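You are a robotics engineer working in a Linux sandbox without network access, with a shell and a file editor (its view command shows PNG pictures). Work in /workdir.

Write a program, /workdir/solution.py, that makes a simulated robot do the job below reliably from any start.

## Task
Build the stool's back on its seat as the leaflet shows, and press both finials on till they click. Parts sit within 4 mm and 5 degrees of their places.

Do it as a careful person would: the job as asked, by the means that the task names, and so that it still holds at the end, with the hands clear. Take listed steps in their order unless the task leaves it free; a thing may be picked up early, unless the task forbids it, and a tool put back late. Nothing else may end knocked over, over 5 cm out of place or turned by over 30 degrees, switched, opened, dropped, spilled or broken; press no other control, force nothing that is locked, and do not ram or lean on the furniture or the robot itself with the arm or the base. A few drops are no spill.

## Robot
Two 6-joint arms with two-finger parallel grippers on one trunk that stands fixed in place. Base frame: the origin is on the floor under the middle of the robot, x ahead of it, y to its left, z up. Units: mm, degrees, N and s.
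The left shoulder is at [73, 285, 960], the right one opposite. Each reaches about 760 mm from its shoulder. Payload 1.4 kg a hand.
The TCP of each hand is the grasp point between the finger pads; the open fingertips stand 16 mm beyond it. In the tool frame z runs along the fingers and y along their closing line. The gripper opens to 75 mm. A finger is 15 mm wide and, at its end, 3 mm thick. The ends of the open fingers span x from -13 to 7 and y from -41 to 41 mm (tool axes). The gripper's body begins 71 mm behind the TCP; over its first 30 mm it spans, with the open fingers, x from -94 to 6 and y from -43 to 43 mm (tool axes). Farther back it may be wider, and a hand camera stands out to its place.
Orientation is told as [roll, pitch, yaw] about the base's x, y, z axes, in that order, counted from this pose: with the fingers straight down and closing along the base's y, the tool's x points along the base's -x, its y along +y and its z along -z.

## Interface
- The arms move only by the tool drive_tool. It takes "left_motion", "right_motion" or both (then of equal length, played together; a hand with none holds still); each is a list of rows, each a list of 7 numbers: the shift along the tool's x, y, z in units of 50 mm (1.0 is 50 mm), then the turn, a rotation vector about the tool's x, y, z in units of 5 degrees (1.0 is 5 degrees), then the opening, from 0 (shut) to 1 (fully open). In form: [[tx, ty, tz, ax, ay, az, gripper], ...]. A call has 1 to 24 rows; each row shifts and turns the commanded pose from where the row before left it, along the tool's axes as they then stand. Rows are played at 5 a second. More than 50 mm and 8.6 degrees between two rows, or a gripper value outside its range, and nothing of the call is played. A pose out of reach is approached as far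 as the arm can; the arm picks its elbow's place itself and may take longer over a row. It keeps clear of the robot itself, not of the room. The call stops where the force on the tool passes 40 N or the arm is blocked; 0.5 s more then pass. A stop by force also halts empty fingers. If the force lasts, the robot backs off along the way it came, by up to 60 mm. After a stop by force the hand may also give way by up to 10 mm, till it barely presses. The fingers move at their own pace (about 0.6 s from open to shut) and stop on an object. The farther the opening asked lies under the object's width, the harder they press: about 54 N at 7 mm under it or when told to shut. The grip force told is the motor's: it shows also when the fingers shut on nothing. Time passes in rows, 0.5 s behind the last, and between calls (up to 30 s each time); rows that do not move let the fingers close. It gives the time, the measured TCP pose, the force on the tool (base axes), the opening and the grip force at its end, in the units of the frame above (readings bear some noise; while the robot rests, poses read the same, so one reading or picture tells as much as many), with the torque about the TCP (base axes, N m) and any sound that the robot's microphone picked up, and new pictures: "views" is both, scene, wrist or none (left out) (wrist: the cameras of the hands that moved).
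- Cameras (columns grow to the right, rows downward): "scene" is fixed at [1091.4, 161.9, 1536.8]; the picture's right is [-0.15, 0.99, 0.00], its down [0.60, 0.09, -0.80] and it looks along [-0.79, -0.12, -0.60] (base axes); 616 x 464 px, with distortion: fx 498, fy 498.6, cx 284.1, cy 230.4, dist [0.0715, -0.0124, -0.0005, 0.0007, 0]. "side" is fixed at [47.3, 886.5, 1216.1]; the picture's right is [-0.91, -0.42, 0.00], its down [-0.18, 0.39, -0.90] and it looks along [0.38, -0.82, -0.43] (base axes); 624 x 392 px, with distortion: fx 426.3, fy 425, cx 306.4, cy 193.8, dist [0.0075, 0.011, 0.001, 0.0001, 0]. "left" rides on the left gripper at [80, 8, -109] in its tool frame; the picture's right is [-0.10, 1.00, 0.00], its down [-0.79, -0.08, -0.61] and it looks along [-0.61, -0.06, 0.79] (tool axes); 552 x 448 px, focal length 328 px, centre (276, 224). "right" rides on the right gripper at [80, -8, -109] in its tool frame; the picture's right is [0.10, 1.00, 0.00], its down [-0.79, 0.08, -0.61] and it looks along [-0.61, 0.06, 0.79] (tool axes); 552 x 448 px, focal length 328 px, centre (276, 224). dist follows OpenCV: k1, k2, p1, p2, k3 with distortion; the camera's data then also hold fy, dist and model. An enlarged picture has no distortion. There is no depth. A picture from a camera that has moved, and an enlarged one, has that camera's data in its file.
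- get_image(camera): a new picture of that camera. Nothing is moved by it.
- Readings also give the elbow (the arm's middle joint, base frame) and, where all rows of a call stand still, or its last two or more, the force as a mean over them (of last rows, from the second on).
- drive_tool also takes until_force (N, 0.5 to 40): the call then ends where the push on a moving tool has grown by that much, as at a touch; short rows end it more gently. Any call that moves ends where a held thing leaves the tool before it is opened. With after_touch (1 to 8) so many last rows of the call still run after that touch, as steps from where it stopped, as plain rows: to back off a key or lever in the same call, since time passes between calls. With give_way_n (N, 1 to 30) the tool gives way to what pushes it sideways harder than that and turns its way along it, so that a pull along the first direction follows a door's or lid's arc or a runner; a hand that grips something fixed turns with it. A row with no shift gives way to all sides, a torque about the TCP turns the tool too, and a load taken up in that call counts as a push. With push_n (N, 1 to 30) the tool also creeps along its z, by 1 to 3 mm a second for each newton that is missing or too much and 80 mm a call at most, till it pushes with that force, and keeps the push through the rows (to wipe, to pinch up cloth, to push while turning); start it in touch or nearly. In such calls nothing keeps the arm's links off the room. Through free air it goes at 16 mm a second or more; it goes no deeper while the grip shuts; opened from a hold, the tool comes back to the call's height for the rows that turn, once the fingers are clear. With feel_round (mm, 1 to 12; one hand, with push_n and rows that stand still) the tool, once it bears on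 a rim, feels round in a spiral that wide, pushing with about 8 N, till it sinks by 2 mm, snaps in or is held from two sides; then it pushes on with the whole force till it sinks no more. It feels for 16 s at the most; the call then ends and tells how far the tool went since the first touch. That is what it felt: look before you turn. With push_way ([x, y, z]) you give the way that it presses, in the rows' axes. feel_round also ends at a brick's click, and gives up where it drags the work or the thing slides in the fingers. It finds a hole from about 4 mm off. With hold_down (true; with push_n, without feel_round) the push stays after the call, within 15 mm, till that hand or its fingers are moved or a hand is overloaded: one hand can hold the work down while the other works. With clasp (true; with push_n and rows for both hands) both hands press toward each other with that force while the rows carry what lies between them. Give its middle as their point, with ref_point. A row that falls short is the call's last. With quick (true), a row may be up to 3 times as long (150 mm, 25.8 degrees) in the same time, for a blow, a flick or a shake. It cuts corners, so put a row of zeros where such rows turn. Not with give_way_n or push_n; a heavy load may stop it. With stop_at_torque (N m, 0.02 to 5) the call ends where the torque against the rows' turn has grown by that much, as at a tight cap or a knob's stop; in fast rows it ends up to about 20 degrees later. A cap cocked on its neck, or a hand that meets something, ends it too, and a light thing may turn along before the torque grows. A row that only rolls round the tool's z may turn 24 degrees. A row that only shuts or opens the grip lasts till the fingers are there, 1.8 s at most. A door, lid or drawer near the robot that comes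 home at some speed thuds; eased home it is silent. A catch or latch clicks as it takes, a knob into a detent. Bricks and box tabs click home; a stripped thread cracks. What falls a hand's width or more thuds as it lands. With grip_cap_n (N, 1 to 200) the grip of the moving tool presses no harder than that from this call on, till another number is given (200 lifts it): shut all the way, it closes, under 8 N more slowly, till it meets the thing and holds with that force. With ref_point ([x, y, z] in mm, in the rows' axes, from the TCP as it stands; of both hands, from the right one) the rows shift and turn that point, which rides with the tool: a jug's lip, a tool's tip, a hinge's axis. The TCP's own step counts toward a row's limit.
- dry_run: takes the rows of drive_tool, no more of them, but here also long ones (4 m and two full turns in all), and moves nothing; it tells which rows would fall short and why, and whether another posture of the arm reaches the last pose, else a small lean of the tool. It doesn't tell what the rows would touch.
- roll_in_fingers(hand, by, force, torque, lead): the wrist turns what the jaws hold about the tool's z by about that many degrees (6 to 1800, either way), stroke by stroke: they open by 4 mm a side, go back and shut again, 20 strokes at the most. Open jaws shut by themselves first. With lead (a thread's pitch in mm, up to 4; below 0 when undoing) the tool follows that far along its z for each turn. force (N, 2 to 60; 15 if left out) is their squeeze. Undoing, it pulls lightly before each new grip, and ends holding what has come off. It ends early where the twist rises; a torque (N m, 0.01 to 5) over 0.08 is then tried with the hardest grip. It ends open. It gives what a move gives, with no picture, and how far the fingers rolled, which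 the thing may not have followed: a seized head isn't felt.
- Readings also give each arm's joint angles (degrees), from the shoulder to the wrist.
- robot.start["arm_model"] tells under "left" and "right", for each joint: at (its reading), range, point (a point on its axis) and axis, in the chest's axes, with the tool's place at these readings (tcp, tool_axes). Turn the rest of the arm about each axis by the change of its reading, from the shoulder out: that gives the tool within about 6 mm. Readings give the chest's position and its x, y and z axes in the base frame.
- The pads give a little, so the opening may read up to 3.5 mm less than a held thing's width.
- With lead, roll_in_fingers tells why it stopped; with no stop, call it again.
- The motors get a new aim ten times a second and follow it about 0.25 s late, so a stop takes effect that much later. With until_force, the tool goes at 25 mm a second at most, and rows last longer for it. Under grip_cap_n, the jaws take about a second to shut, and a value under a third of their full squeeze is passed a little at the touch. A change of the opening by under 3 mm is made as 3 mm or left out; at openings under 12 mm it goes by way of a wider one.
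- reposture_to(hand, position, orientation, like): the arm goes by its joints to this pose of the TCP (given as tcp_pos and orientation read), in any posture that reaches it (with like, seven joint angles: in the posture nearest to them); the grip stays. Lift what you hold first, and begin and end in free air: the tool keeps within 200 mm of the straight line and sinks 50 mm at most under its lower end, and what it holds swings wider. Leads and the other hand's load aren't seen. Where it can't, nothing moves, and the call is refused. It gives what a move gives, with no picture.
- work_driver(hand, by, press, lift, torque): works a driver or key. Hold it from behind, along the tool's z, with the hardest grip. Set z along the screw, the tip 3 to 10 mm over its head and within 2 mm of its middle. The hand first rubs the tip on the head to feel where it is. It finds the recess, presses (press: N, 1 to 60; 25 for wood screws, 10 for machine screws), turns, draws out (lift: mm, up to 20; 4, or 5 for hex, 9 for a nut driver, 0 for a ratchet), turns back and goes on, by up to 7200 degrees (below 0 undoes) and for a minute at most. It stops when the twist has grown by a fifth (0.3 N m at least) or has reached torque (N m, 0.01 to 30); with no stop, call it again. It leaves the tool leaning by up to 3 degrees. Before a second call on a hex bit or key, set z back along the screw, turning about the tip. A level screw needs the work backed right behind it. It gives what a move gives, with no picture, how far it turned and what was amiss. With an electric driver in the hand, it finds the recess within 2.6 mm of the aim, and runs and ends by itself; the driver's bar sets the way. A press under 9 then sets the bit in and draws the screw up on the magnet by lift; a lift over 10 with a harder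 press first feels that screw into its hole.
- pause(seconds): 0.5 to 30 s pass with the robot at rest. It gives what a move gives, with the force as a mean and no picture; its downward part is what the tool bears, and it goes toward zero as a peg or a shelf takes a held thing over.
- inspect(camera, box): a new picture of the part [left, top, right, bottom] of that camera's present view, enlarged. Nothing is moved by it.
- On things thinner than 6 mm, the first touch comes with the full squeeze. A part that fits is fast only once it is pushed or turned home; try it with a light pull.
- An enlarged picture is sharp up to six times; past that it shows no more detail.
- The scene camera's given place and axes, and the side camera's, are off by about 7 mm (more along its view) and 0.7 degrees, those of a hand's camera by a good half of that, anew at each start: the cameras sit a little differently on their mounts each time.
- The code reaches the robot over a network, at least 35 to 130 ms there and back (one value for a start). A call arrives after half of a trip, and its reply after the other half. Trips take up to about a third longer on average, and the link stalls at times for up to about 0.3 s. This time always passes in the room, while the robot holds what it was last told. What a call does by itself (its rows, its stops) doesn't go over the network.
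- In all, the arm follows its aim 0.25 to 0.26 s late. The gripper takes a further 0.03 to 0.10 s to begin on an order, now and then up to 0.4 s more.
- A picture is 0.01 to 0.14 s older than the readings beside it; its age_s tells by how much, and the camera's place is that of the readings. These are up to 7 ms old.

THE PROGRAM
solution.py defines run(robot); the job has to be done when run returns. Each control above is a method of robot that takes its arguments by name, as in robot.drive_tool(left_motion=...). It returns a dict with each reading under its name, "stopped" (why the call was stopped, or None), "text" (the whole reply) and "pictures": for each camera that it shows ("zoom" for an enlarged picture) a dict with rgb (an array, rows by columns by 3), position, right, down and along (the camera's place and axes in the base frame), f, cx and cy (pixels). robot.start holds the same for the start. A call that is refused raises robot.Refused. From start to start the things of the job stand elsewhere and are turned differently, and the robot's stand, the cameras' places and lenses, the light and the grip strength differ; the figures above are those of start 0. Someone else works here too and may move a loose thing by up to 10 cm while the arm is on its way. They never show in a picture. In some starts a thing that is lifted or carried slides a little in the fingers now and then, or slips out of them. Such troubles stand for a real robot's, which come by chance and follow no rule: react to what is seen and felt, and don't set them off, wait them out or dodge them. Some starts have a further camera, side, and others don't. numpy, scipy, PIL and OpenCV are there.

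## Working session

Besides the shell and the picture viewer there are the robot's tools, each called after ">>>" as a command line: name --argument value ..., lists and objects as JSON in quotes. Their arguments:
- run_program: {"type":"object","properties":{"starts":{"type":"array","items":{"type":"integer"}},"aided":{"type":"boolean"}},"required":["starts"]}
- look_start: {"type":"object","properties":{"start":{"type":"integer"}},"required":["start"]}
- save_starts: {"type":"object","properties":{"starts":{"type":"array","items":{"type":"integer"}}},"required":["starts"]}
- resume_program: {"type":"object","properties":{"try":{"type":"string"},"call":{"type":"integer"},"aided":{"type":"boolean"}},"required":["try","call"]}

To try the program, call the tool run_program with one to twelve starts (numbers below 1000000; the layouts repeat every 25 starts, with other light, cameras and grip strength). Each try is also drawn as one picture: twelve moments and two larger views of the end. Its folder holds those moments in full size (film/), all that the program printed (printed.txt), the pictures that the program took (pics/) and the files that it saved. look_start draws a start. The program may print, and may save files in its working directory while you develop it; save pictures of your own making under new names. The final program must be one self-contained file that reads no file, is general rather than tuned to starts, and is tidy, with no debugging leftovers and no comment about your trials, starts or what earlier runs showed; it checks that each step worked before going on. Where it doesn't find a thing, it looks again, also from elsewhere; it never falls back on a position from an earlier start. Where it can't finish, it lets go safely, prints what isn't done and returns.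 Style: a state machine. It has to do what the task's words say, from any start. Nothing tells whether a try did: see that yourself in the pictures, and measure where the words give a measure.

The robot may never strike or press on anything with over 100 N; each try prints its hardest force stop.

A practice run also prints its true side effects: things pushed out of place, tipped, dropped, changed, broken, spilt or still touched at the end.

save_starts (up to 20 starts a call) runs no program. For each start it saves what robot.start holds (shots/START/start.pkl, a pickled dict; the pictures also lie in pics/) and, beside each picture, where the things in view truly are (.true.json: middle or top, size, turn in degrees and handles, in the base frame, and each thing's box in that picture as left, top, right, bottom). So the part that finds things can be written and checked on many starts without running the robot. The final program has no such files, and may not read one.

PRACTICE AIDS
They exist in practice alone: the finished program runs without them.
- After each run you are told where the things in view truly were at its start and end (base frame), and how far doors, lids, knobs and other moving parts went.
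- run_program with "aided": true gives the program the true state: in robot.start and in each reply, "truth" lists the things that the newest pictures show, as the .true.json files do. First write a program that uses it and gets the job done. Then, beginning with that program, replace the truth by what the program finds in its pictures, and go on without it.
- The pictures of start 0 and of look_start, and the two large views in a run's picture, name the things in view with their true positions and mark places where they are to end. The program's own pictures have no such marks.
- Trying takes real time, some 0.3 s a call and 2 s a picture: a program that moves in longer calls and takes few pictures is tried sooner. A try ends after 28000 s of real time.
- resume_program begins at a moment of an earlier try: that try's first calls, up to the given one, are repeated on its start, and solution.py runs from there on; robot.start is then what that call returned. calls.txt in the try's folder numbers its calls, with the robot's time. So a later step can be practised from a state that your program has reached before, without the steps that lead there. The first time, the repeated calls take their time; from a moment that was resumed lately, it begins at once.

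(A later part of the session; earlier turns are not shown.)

>>> run_program --starts '[711,710,801,803,805,806,808,809,814,816,818,821]'

```text
start 711: the program ran to its end; ended at 1128 s after 483 calls; force stops 0; side effects: none; picture: runs/043_start711/film.png
truly, at the start (base frame, mm): back post middle [575.0, -290.0, 842.0], turned -90.0 degrees; spindle middle [505.0, -150.0, 827.0], turned -90.0 degrees; spindle middle [435.0, -220.0, 827.0], turned -90.0 degrees; spindle middle [505.0, -220.0, 827.0], turned -90.0 degrees; spindle middle [505.0, -290.0, 827.0], turned -90.0 degrees; spindle middle [575.0, -220.0, 827.0], turned -90.0 degrees; spindle middle [435.0, -150.0, 827.0], turned -90.0 degrees; back post middle [575.0, -150.0, 842.0], turned -90.0 degrees; back rail middle [506.0, 460.0, 756.0], turned 62.0 degrees; ball finial middle [344.0, -97.0, 754.0], turned 144.0 degrees; ball finial middle [707.0, -106.0, 754.0], turned -47.0 degrees; stool seat middle [457.0, 100.0, 754.0], turned -90.0 degrees
truly, at the end (base frame, mm): back post middle [500.0, -22.0, 845.0], turned -81.0 degrees; spindle middle [565.0, 36.0, 830.0], turned -64.0 degrees; spindle middle [580.0, 122.0, 830.0], turned -22.0 degrees; spindle middle [580.0, 78.0, 830.0], turned -36.0 degrees; spindle middle [565.0, 165.0, 830.0], turned -36.0 degrees; spindle middle [537.0, 1.0, 830.0], turned -67.0 degrees; spindle middle [537.0, 199.0, 830.0], turned -50.0 degrees; back post middle [500.0, 222.0, 845.0], turned -85.0 degrees; back rail middle [539.0, 100.0, 914.0], turned -90.0 degrees; ball finial middle [500.0, 222.0, 949.0], turned -163.0 degrees; ball finial middle [500.0, -22.0, 949.0], turned -63.0 degrees; stool seat middle [457.0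, 100.0, 754.0], turned -90.0 degrees

start 710: the program ran to its end; ended at 1126 s after 485 calls; force stops 0; side effects: none; picture: runs/043_start710/film.png
truly, at the start (base frame, mm): back post middle [575.0, -340.0, 842.0], turned -90.0 degrees; spindle middle [505.0, -200.0, 827.0], turned -90.0 degrees; spindle middle [435.0, -270.0, 827.0], turned -90.0 degrees; spindle middle [505.0, -270.0, 827.0], turned -90.0 degrees; spindle middle [505.0, -340.0, 827.0], turned -90.0 degrees; spindle middle [575.0, -270.0, 827.0], turned -90.0 degrees; spindle middle [435.0, -200.0, 827.0], turned -90.0 degrees; back post middle [575.0, -200.0, 842.0], turned -90.0 degrees; back rail middle [505.0, 364.0, 756.0], turned 166.0 degrees; ball finial middle [663.0, -455.0, 754.0], turned 136.0 degrees; ball finial middle [336.0, -181.0, 754.0], turned 66.0 degrees; stool seat middle [458.0, 50.0, 754.0], turned -90.0 degrees
truly, at the end (base frame, mm): back post middle [500.0, 172.0, 845.0], turned -79.0 degrees; spindle middle [565.0, -14.0, 830.0], turned -66.0 degrees; spindle middle [580.0, 72.0, 830.0], turned -24.0 degrees; spindle middle [580.0, 28.0, 830.0], turned -47.0 degrees; spindle middle [565.0, 114.0, 830.0], turned -37.0 degrees; spindle middle [537.0, -49.0, 830.0], turned -68.0 degrees; spindle middle [537.0, 149.0, 830.0], turned -66.0 degrees; back post middle [500.0, -72.0, 845.0], turned -28.0 degrees; back rail middle [539.0, 50.0, 914.0], turned -90.0 degrees; ball finial middle [500.0, 172.0, 949.0], turned 81.0 degrees; ball finial middle [500.0, -72.0, 949.0], turned -80.0 degrees; stool seat middle [458.0, 50.0, 754.0], turned -90.0 degrees

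start 801: the program ran to its end; ended at 1037 s after 454 calls; force stops 0; side effects: none; picture: runs/043_start801/film.png
truly, at the start (base frame, mm): back post middle [575.0, -390.0, 842.0], turned -90.0 degrees; spindle middle [505.0, -250.0, 827.0], turned -90.0 degrees; spindle middle [435.0, -320.0, 827.0], turned -90.0 degrees; spindle middle [505.0, -320.0, 827.0], turned -90.0 degrees; spindle middle [505.0, -390.0, 827.0], turned -90.0 degrees; spindle middle [575.0, -320.0, 827.0], turned -90.0 degrees; spindle middle [435.0, -250.0, 827.0], turned -90.0 degrees; back post middle [575.0, -250.0, 842.0], turned -90.0 degrees; back rail middle [453.0, 358.0, 756.0], turned 3.0 degrees; ball finial middle [535.0, -198.0, 754.0], turned 47.0 degrees; ball finial middle [303.0, -199.0, 754.0], turned -33.0 degrees; stool seat middle [458.0, 0.0, 754.0], turned -90.0 degrees
truly, at the end (base frame, mm): back post middle [500.0, -122.0, 845.0], turned -82.0 degrees; spindle middle [580.0, -23.0, 830.0], turned -45.0 degrees; spindle middle [537.0, 99.0, 830.0], turned -32.0 degrees; spindle middle [580.0, 22.0, 830.0], turned -8.0 degrees; spindle middle [565.0, -65.0, 830.0], turned -38.0 degrees; spindle middle [537.0, -99.0, 830.0], turned -59.0 degrees; spindle middle [565.0, 64.0, 830.0], turned -17.0 degrees; back post middle [500.0, 122.0, 845.0], turned -61.0 degrees; back rail middle [539.0, 0.0, 914.0], turned -90.0 degrees; ball finial middle [500.0, -122.0, 949.0], turned 129.0 degrees; ball finial middle [500.0, 123.0, 949.0], turned 48.0 degrees

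start 803: the program ran to its end; ended at 996 s after 434 calls; force stops 0; side effects: none; picture: runs/043_start803/film.png
truly, at the start (base frame, mm): back post middle [575.0, -390.0, 842.0], turned -90.0 degrees; spindle middle [505.0, -250.0, 827.0], turned -90.0 degrees; spindle middle [435.0, -320.0, 827.0], turned -90.0 degrees; spindle middle [505.0, -320.0, 827.0], turned -90.0 degrees; spindle middle [505.0, -390.0, 827.0], turned -90.0 degrees; spindle middle [575.0, -320.0, 827.0], turned -90.0 degrees; spindle middle [435.0, -250.0, 827.0], turned -90.0 degrees; back post middle [575.0, -250.0, 842.0], turned -90.0 degrees; back rail middle [472.0, 368.0, 756.0], turned -50.0 degrees; ball finial middle [486.0, -494.0, 754.0], turned -106.0 degrees; ball finial middle [329.0, -254.0, 754.0], turned 154.0 degrees; stool seat middle [458.0, 0.0, 754.0], turned -90.0 degrees
truly, at the end (base frame, mm): back post middle [500.0, 122.0, 845.0], turned -98.0 degrees; spindle middle [580.0, -22.0, 830.0], turned -46.0 degrees; spindle middle [565.0, 64.0, 830.0], turned -10.0 degrees; spindle middle [580.0, 22.0, 830.0], turned -14.0 degrees; spindle middle [565.0, -64.0, 830.0], turned -37.0 degrees; spindle middle [537.0, -99.0, 830.0], turned -68.0 degrees; spindle middle [537.0, 99.0, 830.0], turned -76.0 degrees; back post middle [500.0, -122.0, 845.0], turned -46.0 degrees; back rail middle [539.0, 0.0, 914.0], turned -90.0 degrees; ball finial middle [500.0, -122.0, 949.0], turned -158.0 degrees; ball finial middle [500.0, 122.0, 949.0], turned -102.0 degrees

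start 805: the program ran to its end; ended at 1298 s after 509 calls; force stops 1, the hardest at 40 N; side effects: none; picture: runs/043_start805/film.png
truly, at the start (base frame, mm): back post middle [475.0, -340.0, 842.0], turned -90.0 degrees; spindle middle [405.0, -200.0, 827.0], turned -90.0 degrees; spindle middle [335.0, -270.0, 827.0], turned -90.0 degrees; spindle middle [405.0, -270.0, 827.0], turned -90.0 degrees; spindle middle [405.0, -340.0, 827.0], turned -90.0 degrees; spindle middle [475.0, -270.0, 827.0], turned -90.0 degrees; spindle middle [335.0, -200.0, 827.0], turned -90.0 degrees; back post middle [475.0, -200.0, 842.0], turned -90.0 degrees; back rail middle [429.0, 371.0, 756.0], turned -36.0 degrees; ball finial middle [557.0, -9.0, 754.0], turned 156.0 degrees; ball finial middle [210.0, -198.0, 754.0], turned -105.0 degrees; stool seat middle [357.0, 50.0, 754.0], turned -90.0 degrees
truly, at the end (base frame, mm): back post middle [399.0, -73.0, 845.0], turned -59.0 degrees; spindle middle [465.0, 113.0, 830.0], turned -1.0 degrees; spindle middle [479.0, 27.0, 830.0], turned -3.0 degrees; spindle middle [464.0, -15.0, 830.0], turned -32.0 degrees; spindle middle [479.0, 71.0, 830.0], turned -34.0 degrees; spindle middle [436.0, -50.0, 830.0], turned -62.0 degrees; spindle middle [437.0, 148.0, 830.0], turned -56.0 degrees; back post middle [399.0, 172.0, 845.0], turned -111.0 degrees; back rail middle [438.0, 49.0, 914.0], turned -90.0 degrees; ball finial middle [399.0, -73.0, 949.0], turned 53.0 degrees; ball finial middle [399.0, 172.0, 949.0], turned 55.0 degrees; stool seat middle [357.0, 49.0, 754.0], turned -90.0 degrees; leaflet middle [721.0, 444.0, 873.0], turned -87.0 degrees
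the right arm was stopped in row 16 (right hand): the force on the tool passed its limit at 40 N (the readings are from after the stop); the commanded pose is now the measured one

start 806: the program ran to its end; ended at 1099 s after 479 calls; force stops 0; side effects: none; picture: runs/043_start806/film.png
truly, at the start (base frame, mm): back post middle [525.0, -340.0, 842.0], turned -90.0 degrees; spindle middle [455.0, -200.0, 827.0], turned -90.0 degrees; spindle middle [385.0, -270.0, 827.0], turned -90.0 degrees; spindle middle [455.0, -270.0, 827.0], turned -90.0 degrees; spindle middle [455.0, -340.0, 827.0], turned -90.0 degrees; spindle middle [525.0, -270.0, 827.0], turned -90.0 degrees; spindle middle [385.0, -200.0, 827.0], turned -90.0 degrees; back post middle [525.0, -200.0, 842.0], turned -90.0 degrees; back rail middle [493.0, 378.0, 756.0], turned 119.0 degrees; ball finial middle [509.0, -430.0, 754.0], turned 25.0 degrees; ball finial middle [338.0, -332.0, 754.0], turned -116.0 degrees; stool seat middle [408.0, 50.0, 754.0], turned -90.0 degrees
truly, at the end (base frame, mm): back post middle [450.0, -73.0, 845.0], turned -73.0 degrees; spindle middle [531.0, 72.0, 830.0], turned -13.0 degrees; spindle middle [530.0, 27.0, 830.0], turned -15.0 degrees; spindle middle [515.0, -15.0, 830.0], turned -54.0 degrees; spindle middle [488.0, 149.0, 830.0], turned -42.0 degrees; spindle middle [488.0, -49.0, 830.0], turned -59.0 degrees; spindle middle [516.0, 114.0, 830.0], turned 12.0 degrees; back post middle [450.0, 172.0, 845.0], turned -88.0 degrees; back rail middle [489.0, 50.0, 914.0], turned -90.0 degrees; ball finial middle [450.0, -73.0, 949.0], turned -93.0 degrees; ball finial middle [450.0, 172.0, 949.0], turned 148.0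 degrees; stool seat middle [408.0, 50.0, 754.0], turned -90.0 degrees

start 808: the program ran to its end; ended at 1349 s after 570 calls; force stops 0; side effects: none; picture: runs/043_start808/film.png
truly, at the start (base frame, mm): back post middle [625.0, -440.0, 842.0], turned -90.0 degrees; spindle middle [555.0, -300.0, 827.0], turned -90.0 degrees; spindle middle [485.0, -370.0, 827.0], turned -90.0 degrees; spindle middle [555.0, -370.0, 827.0], turned -90.0 degrees; spindle middle [555.0, -440.0, 827.0], turned -90.0 degrees; spindle middle [625.0, -370.0, 827.0], turned -90.0 degrees; spindle middle [485.0, -300.0, 827.0], turned -90.0 degrees; back post middle [625.0, -300.0, 842.0], turned -90.0 degrees; back rail middle [487.0, 306.0, 756.0], turned 130.0 degrees; ball finial middle [436.0, -314.0, 754.0], turned 160.0 degrees; ball finial middle [336.0, -304.0, 754.0], turned 57.0 degrees; stool seat middle [508.0, -50.0, 754.0], turned -90.0 degrees
truly, at the end (base frame, mm): back post middle [549.0, -172.0, 845.0], turned -79.0 degrees; spindle middle [630.0, -28.0, 830.0], turned -22.0 degrees; spindle middle [615.0, 14.0, 830.0], turned -28.0 degrees; spindle middle [630.0, -72.0, 830.0], turned -23.0 degrees; spindle middle [615.0, -114.0, 830.0], turned -45.0 degrees; spindle middle [587.0, -149.0, 830.0], turned -65.0 degrees; spindle middle [587.0, 49.0, 830.0], turned -58.0 degrees; back post middle [549.0, 72.0, 845.0], turned -57.0 degrees; back rail middle [589.0, -50.0, 914.0], turned -90.0 degrees; ball finial middle [550.0, -172.0, 949.0], turned 100.0 degrees; ball finial middle [549.0, 72.0, 949.0], turned -108.0 degrees
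the right finial does not go in
the finial is not where it was
the finial is not where it was

start 809: the program ran to its end; ended at 1014 s after 438 calls; force stops 0; side effects: none; picture: runs/043_start809/film.png
truly, at the start (base frame, mm): back post middle [525.0, -290.0, 842.0], turned -90.0 degrees; spindle middle [455.0, -150.0, 827.0], turned -90.0 degrees; spindle middle [385.0, -220.0, 827.0], turned -90.0 degrees; spindle middle [455.0, -220.0, 827.0], turned -90.0 degrees; spindle middle [455.0, -290.0, 827.0], turned -90.0 degrees; spindle middle [525.0, -220.0, 827.0], turned -90.0 degrees; spindle middle [385.0, -150.0, 827.0], turned -90.0 degrees; back post middle [525.0, -150.0, 842.0], turned -90.0 degrees; back rail middle [388.0, 466.0, 756.0], turned -97.0 degrees; ball finial middle [603.0, -206.0, 754.0], turned 69.0 degrees; ball finial middle [603.0, -381.0, 754.0], turned 15.0 degrees; stool seat middle [408.0, 100.0, 754.0], turned -90.0 degrees
truly, at the end (base frame, mm): back post middle [450.0, -22.0, 845.0], turned -73.0 degrees; spindle middle [530.0, 122.0, 830.0], turned -18.0 degrees; spindle middle [530.0, 78.0, 830.0], turned -22.0 degrees; spindle middle [515.0, 36.0, 830.0], turned -62.0 degrees; spindle middle [515.0, 164.0, 830.0], turned -7.0 degrees; spindle middle [487.0, 1.0, 830.0], turned -68.0 degrees; spindle middle [487.0, 199.0, 830.0], turned -51.0 degrees; back post middle [450.0, 223.0, 845.0], turned -103.0 degrees; back rail middle [489.0, 100.0, 914.0], turned -90.0 degrees; ball finial middle [450.0, 223.0, 949.0], turned -40.0 degrees; ball finial middle [450.0, -22.0, 949.0], turned -77.0 degrees; stool seat middle [408.0, 100.0, 754.0], turned -90.0 degrees; leaflet middle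 [699.0, 505.0, 873.0], turned -103.0 degrees

start 814: the program ran to its end; ended at 1056 s after 468 calls; force stops 0; side effects: none; picture: runs/043_start814/film.png
truly, at the start (base frame, mm): back post middle [575.0, -340.0, 842.0], turned -90.0 degrees; spindle middle [505.0, -200.0, 827.0], turned -90.0 degrees; spindle middle [435.0, -270.0, 827.0], turned -90.0 degrees; spindle middle [505.0, -270.0, 827.0], turned -90.0 degrees; spindle middle [505.0, -340.0, 827.0], turned -90.0 degrees; spindle middle [575.0, -270.0, 827.0], turned -90.0 degrees; spindle middle [435.0, -200.0, 827.0], turned -90.0 degrees; back post middle [575.0, -200.0, 842.0], turned -90.0 degrees; back rail middle [476.0, 375.0, 756.0], turned -143.0 degrees; ball finial middle [651.0, -44.0, 754.0], turned -7.0 degrees; ball finial middle [368.0, -159.0, 754.0], turned -56.0 degrees; stool seat middle [458.0, 50.0, 754.0], turned -90.0 degrees
truly, at the end (base frame, mm): back post middle [499.0, 173.0, 845.0], turned -79.0 degrees; spindle middle [565.0, -14.0, 830.0], turned -65.0 degrees; spindle middle [580.0, 72.0, 830.0], turned -21.0 degrees; spindle middle [580.0, 28.0, 830.0], turned -36.0 degrees; spindle middle [565.0, 115.0, 830.0], turned -35.0 degrees; spindle middle [537.0, -49.0, 830.0], turned -60.0 degrees; spindle middle [537.0, 149.0, 830.0], turned -56.0 degrees; back post middle [500.0, -72.0, 845.0], turned -77.0 degrees; back rail middle [539.0, 50.0, 914.0], turned -90.0 degrees; ball finial middle [500.0, 173.0, 949.0], turned 159.0 degrees; ball finial middle [500.0, -72.0, 949.0], turned -146.0 degrees; stool seat middle [458.0, 50.0, 754.0], turned -90.0 degrees
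the left finial does not go in

start 816: the program ran to its end; ended at 1251 s after 511 calls; force stops 0; side effects: none; picture: runs/043_start816/film.png
truly, at the start (base frame, mm): back post middle [525.0, -390.0, 842.0], turned -90.0 degrees; spindle middle [455.0, -250.0, 827.0], turned -90.0 degrees; spindle middle [385.0, -320.0, 827.0], turned -90.0 degrees; spindle middle [455.0, -320.0, 827.0], turned -90.0 degrees; spindle middle [455.0, -390.0, 827.0], turned -90.0 degrees; spindle middle [525.0, -320.0, 827.0], turned -90.0 degrees; spindle middle [385.0, -250.0, 827.0], turned -90.0 degrees; back post middle [525.0, -250.0, 842.0], turned -90.0 degrees; back rail middle [374.0, 322.0, 756.0], turned -143.0 degrees; ball finial middle [299.0, -260.0, 754.0], turned -123.0 degrees; ball finial middle [662.0, -382.0, 754.0], turned -111.0 degrees; stool seat middle [408.0, 0.0, 754.0], turned -90.0 degrees
truly, at the end (base frame, mm): back post middle [450.0, -122.0, 845.0], turned -56.0 degrees; spindle middle [530.0, 22.0, 830.0], turned -20.0 degrees; spindle middle [530.0, -22.0, 830.0], turned -1.0 degrees; spindle middle [516.0, -64.0, 830.0], turned -37.0 degrees; spindle middle [488.0, 99.0, 830.0], turned -44.0 degrees; spindle middle [488.0, -99.0, 830.0], turned -57.0 degrees; spindle middle [516.0, 64.0, 830.0], turned 23.0 degrees; back post middle [450.0, 122.0, 845.0], turned -91.0 degrees; back rail middle [489.0, 0.0, 914.0], turned -90.0 degrees; ball finial middle [450.0, 122.0, 949.0], turned -101.0 degrees; ball finial middle [450.0, -123.0, 949.0], turned 176.0 degrees; leaflet middle [684.0, 405.0, 873.0], turned -91.0 degrees

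start 818: the program ran to its end; ended at 1015 s after 444 calls; force stops 0; side effects: none; picture: runs/043_start818/film.png
truly, at the start (base frame, mm): back post middle [575.0, -340.0, 842.0], turned -90.0 degrees; spindle middle [505.0, -200.0, 827.0], turned -90.0 degrees; spindle middle [435.0, -270.0, 827.0], turned -90.0 degrees; spindle middle [505.0, -270.0, 827.0], turned -90.0 degrees; spindle middle [505.0, -340.0, 827.0], turned -90.0 degrees; spindle middle [575.0, -270.0, 827.0], turned -90.0 degrees; spindle middle [435.0, -200.0, 827.0], turned -90.0 degrees; back post middle [575.0, -200.0, 842.0], turned -90.0 degrees; back rail middle [495.0, 427.0, 756.0], turned -90.0 degrees; ball finial middle [327.0, -235.0, 754.0], turned -127.0 degrees; ball finial middle [722.0, -132.0, 754.0], turned 46.0 degrees; stool seat middle [458.0, 50.0, 754.0], turned -90.0 degrees
truly, at the end (base frame, mm): back post middle [500.0, 172.0, 845.0], turned -95.0 degrees; spindle middle [565.0, -14.0, 830.0], turned -60.0 degrees; spindle middle [580.0, 72.0, 830.0], turned -11.0 degrees; spindle middle [580.0, 28.0, 830.0], turned -37.0 degrees; spindle middle [566.0, 114.0, 830.0], turned -37.0 degrees; spindle middle [537.0, -49.0, 830.0], turned -71.0 degrees; spindle middle [537.0, 149.0, 830.0], turned -64.0 degrees; back post middle [500.0, -73.0, 845.0], turned -46.0 degrees; back rail middle [539.0, 50.0, 914.0], turned -90.0 degrees; ball finial middle [500.0, -73.0, 949.0], turned -147.0 degrees; ball finial middle [500.0, 173.0, 949.0], turned 154.0 degrees; stool seat middle [458.0, 50.0, 754.0], turned -90.0 degrees

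start 821: the program ran to its end; ended at 1080 s after 452 calls; force stops 0; side effects: none; picture: runs/043_start821/film.png
truly, at the start (base frame, mm): back post middle [525.0, -390.0, 842.0], turned -90.0 degrees; spindle middle [455.0, -250.0, 827.0], turned -90.0 degrees; spindle middle [385.0, -320.0, 827.0], turned -90.0 degrees; spindle middle [455.0, -320.0, 827.0], turned -90.0 degrees; spindle middle [455.0, -390.0, 827.0], turned -90.0 degrees; spindle middle [525.0, -320.0, 827.0], turned -90.0 degrees; spindle middle [385.0, -250.0, 827.0], turned -90.0 degrees; back post middle [525.0, -250.0, 842.0], turned -90.0 degrees; back rail middle [425.0, 331.0, 756.0], turned -61.0 degrees; ball finial middle [340.0, -284.0, 754.0], turned 133.0 degrees; ball finial middle [248.0, -263.0, 754.0], turned -105.0 degrees; stool seat middle [408.0, 0.0, 754.0], turned -90.0 degrees
truly, at the end (base frame, mm): back post middle [450.0, -122.0, 845.0], turned -56.0 degrees; spindle middle [488.0, -99.0, 830.0], turned -68.0 degrees; spindle middle [515.0, 64.0, 830.0], turned -21.0 degrees; spindle middle [531.0, 22.0, 830.0], turned -16.0 degrees; spindle middle [487.0, 99.0, 830.0], turned -44.0 degrees; spindle middle [531.0, -22.0, 830.0], turned -39.0 degrees; spindle middle [516.0, -64.0, 830.0], turned -88.0 degrees; back post middle [450.0, 122.0, 845.0], turned -92.0 degrees; back rail middle [489.0, 0.0, 914.0], turned -90.0 degrees; ball finial middle [450.0, 122.0, 949.0], turned -121.0 degrees; ball finial middle [450.0, -122.0, 949.0], turned -123.0 degrees
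```

```bash
cd /workdir && for d in runs/043_*; do echo "== $d"; cat $d/printed.txt; done; grep -n -i "stop" runs/043_start805/calls.txt | cut -c1-260 | head; cmp solution.py tmp/final_043.py && echo same; grep -nE "open\(|pickle|import |truth|start [0-9]|trial|debug" solution.py; tail -3 runs/043_start805/calls.txt | cut -c1-200
```

```text
== runs/043_start710
== runs/043_start711
== runs/043_start801
== runs/043_start803
== runs/043_start805
the right arm was stopped in row 16 (right hand): the force on the tool passed its limit at 40 N (the readings are from after the stop); the commanded pose is now the measured one
== runs/043_start806
== runs/043_start808
the right finial does not go in
the finial is not where it was
the finial is not where it was
== runs/043_start809
== runs/043_start814
the left finial does not go in
== runs/043_start816
== runs/043_start818
== runs/043_start821
same
9:from collections import Counter
10:from contextlib import suppress
11:from functools import lru_cache
12:from itertools import product
14:import cv2
15:import numpy as np
16:from scipy.signal import fftconvolve
17:from scipy.spatial.distance import cdist
18:from scipy.spatial.transform import Rotation
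569:        def trials():
580:        for vias in trials():
1066:    trials = np.vstack([np.zeros(6), 1.2 * CHANCE.normal(size=(60 * rounds, 6))]) * (spread > 0)
1070:            shown = list(outlines(posed(trials[:1])[0]))
1071:        elite = ranked(trials, shown, reach)[:max(12, 40 - 2 * number)]
1074:        trials = np.vstack([elite, a + CHANCE.uniform(0, 0.9, (len(a), 1)) * (b - c) + noise]
1076:    best = posed(trials[:4].mean(0)[None])
1227:    trials = [fit(part, views, about @ spun(yaw) @ inverse(about) @ pose, spread, about, rounds) for yaw in (0, 180)]
1228:    return max(trials, key=lambda trial: trial[1])
507 1293.0 s pause
508 1295.8 s drive_tool
509 1297.5 s pause
```

View /workdir/runs/043_start805/film.png

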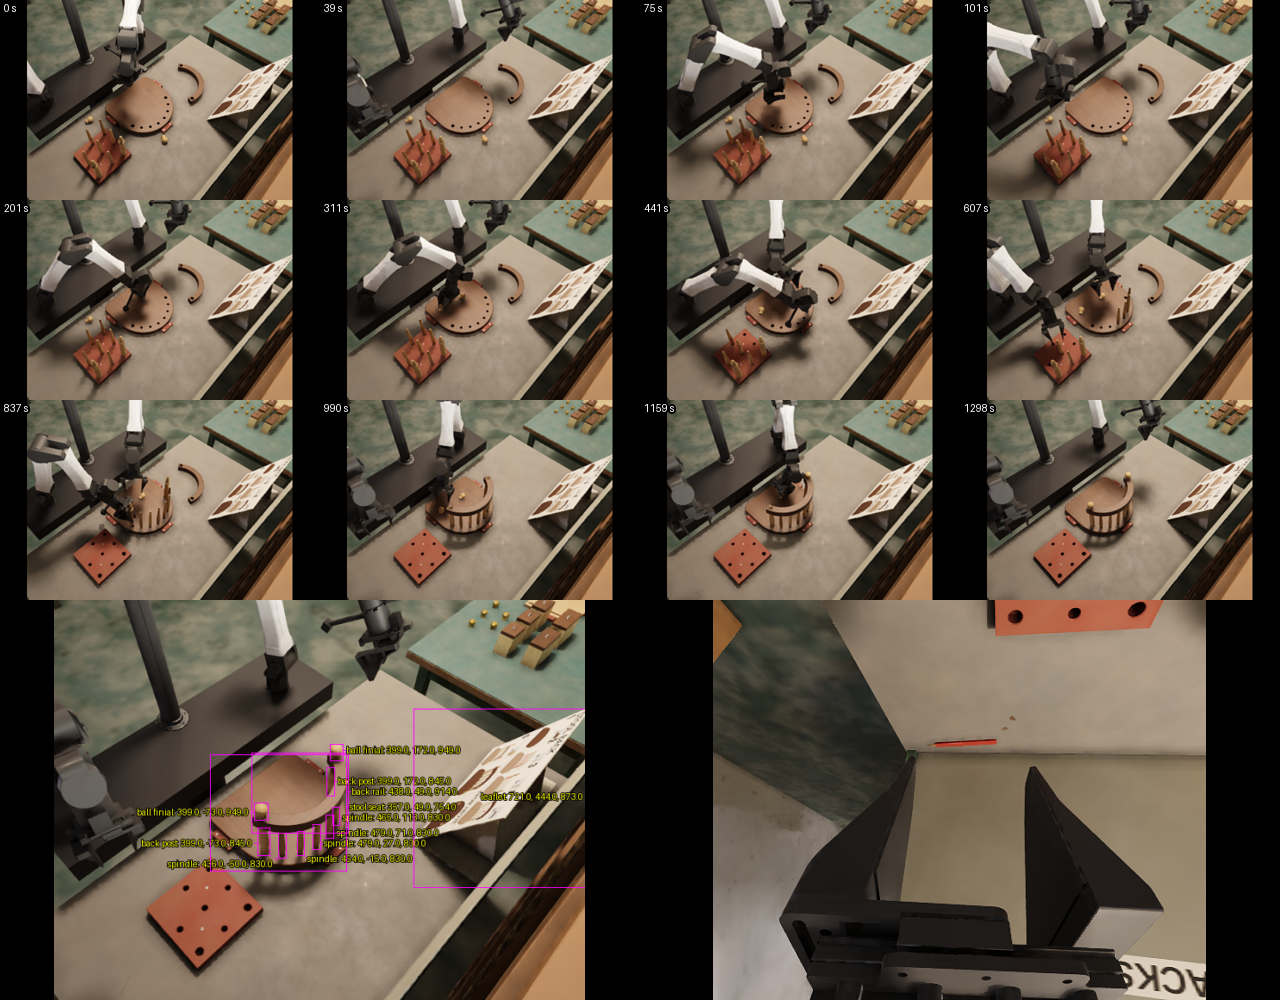

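View /workdir/runs/043_start808/film.png

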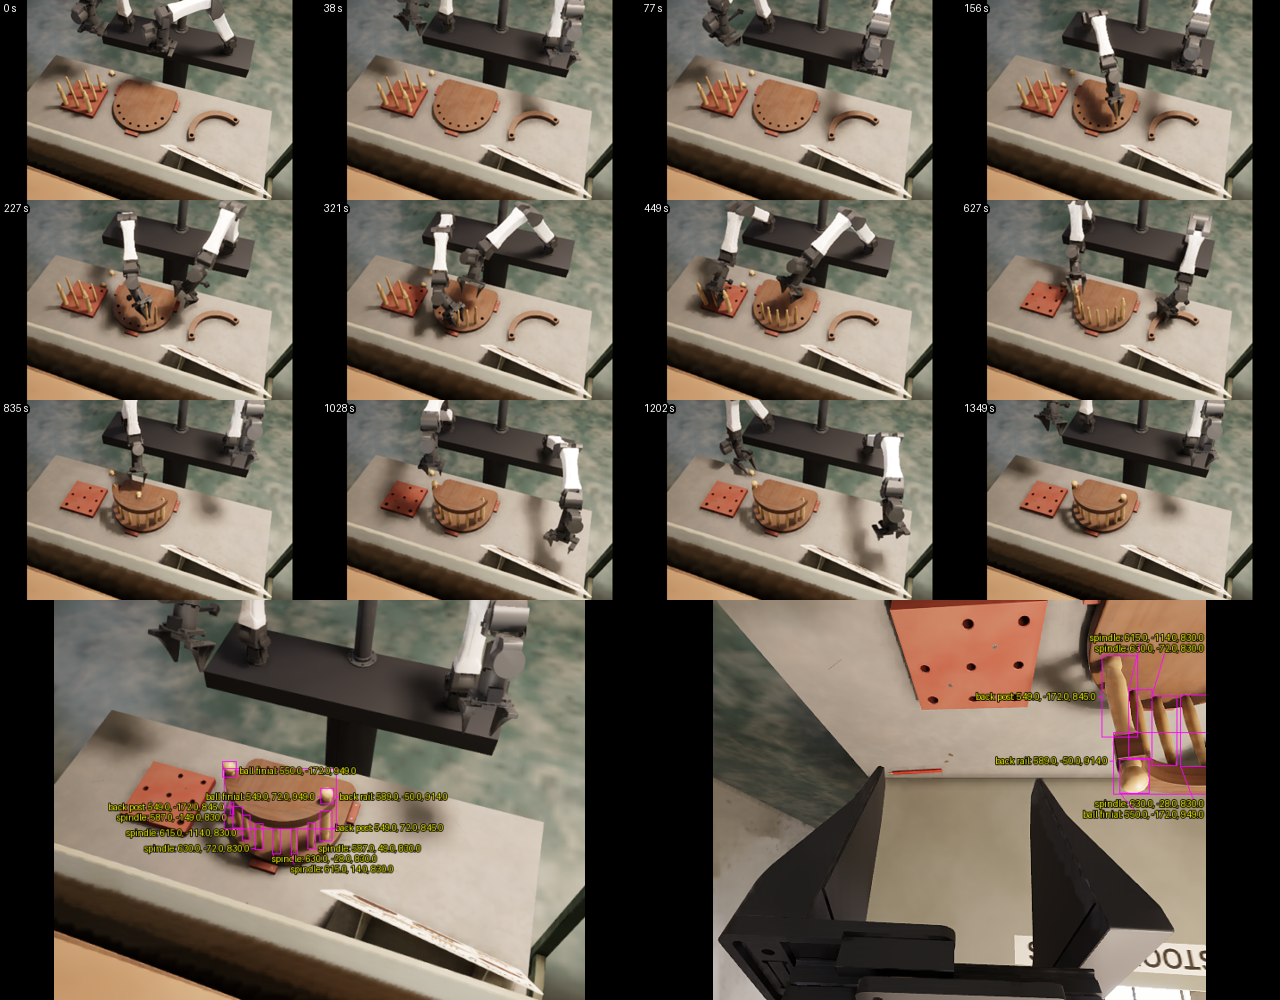

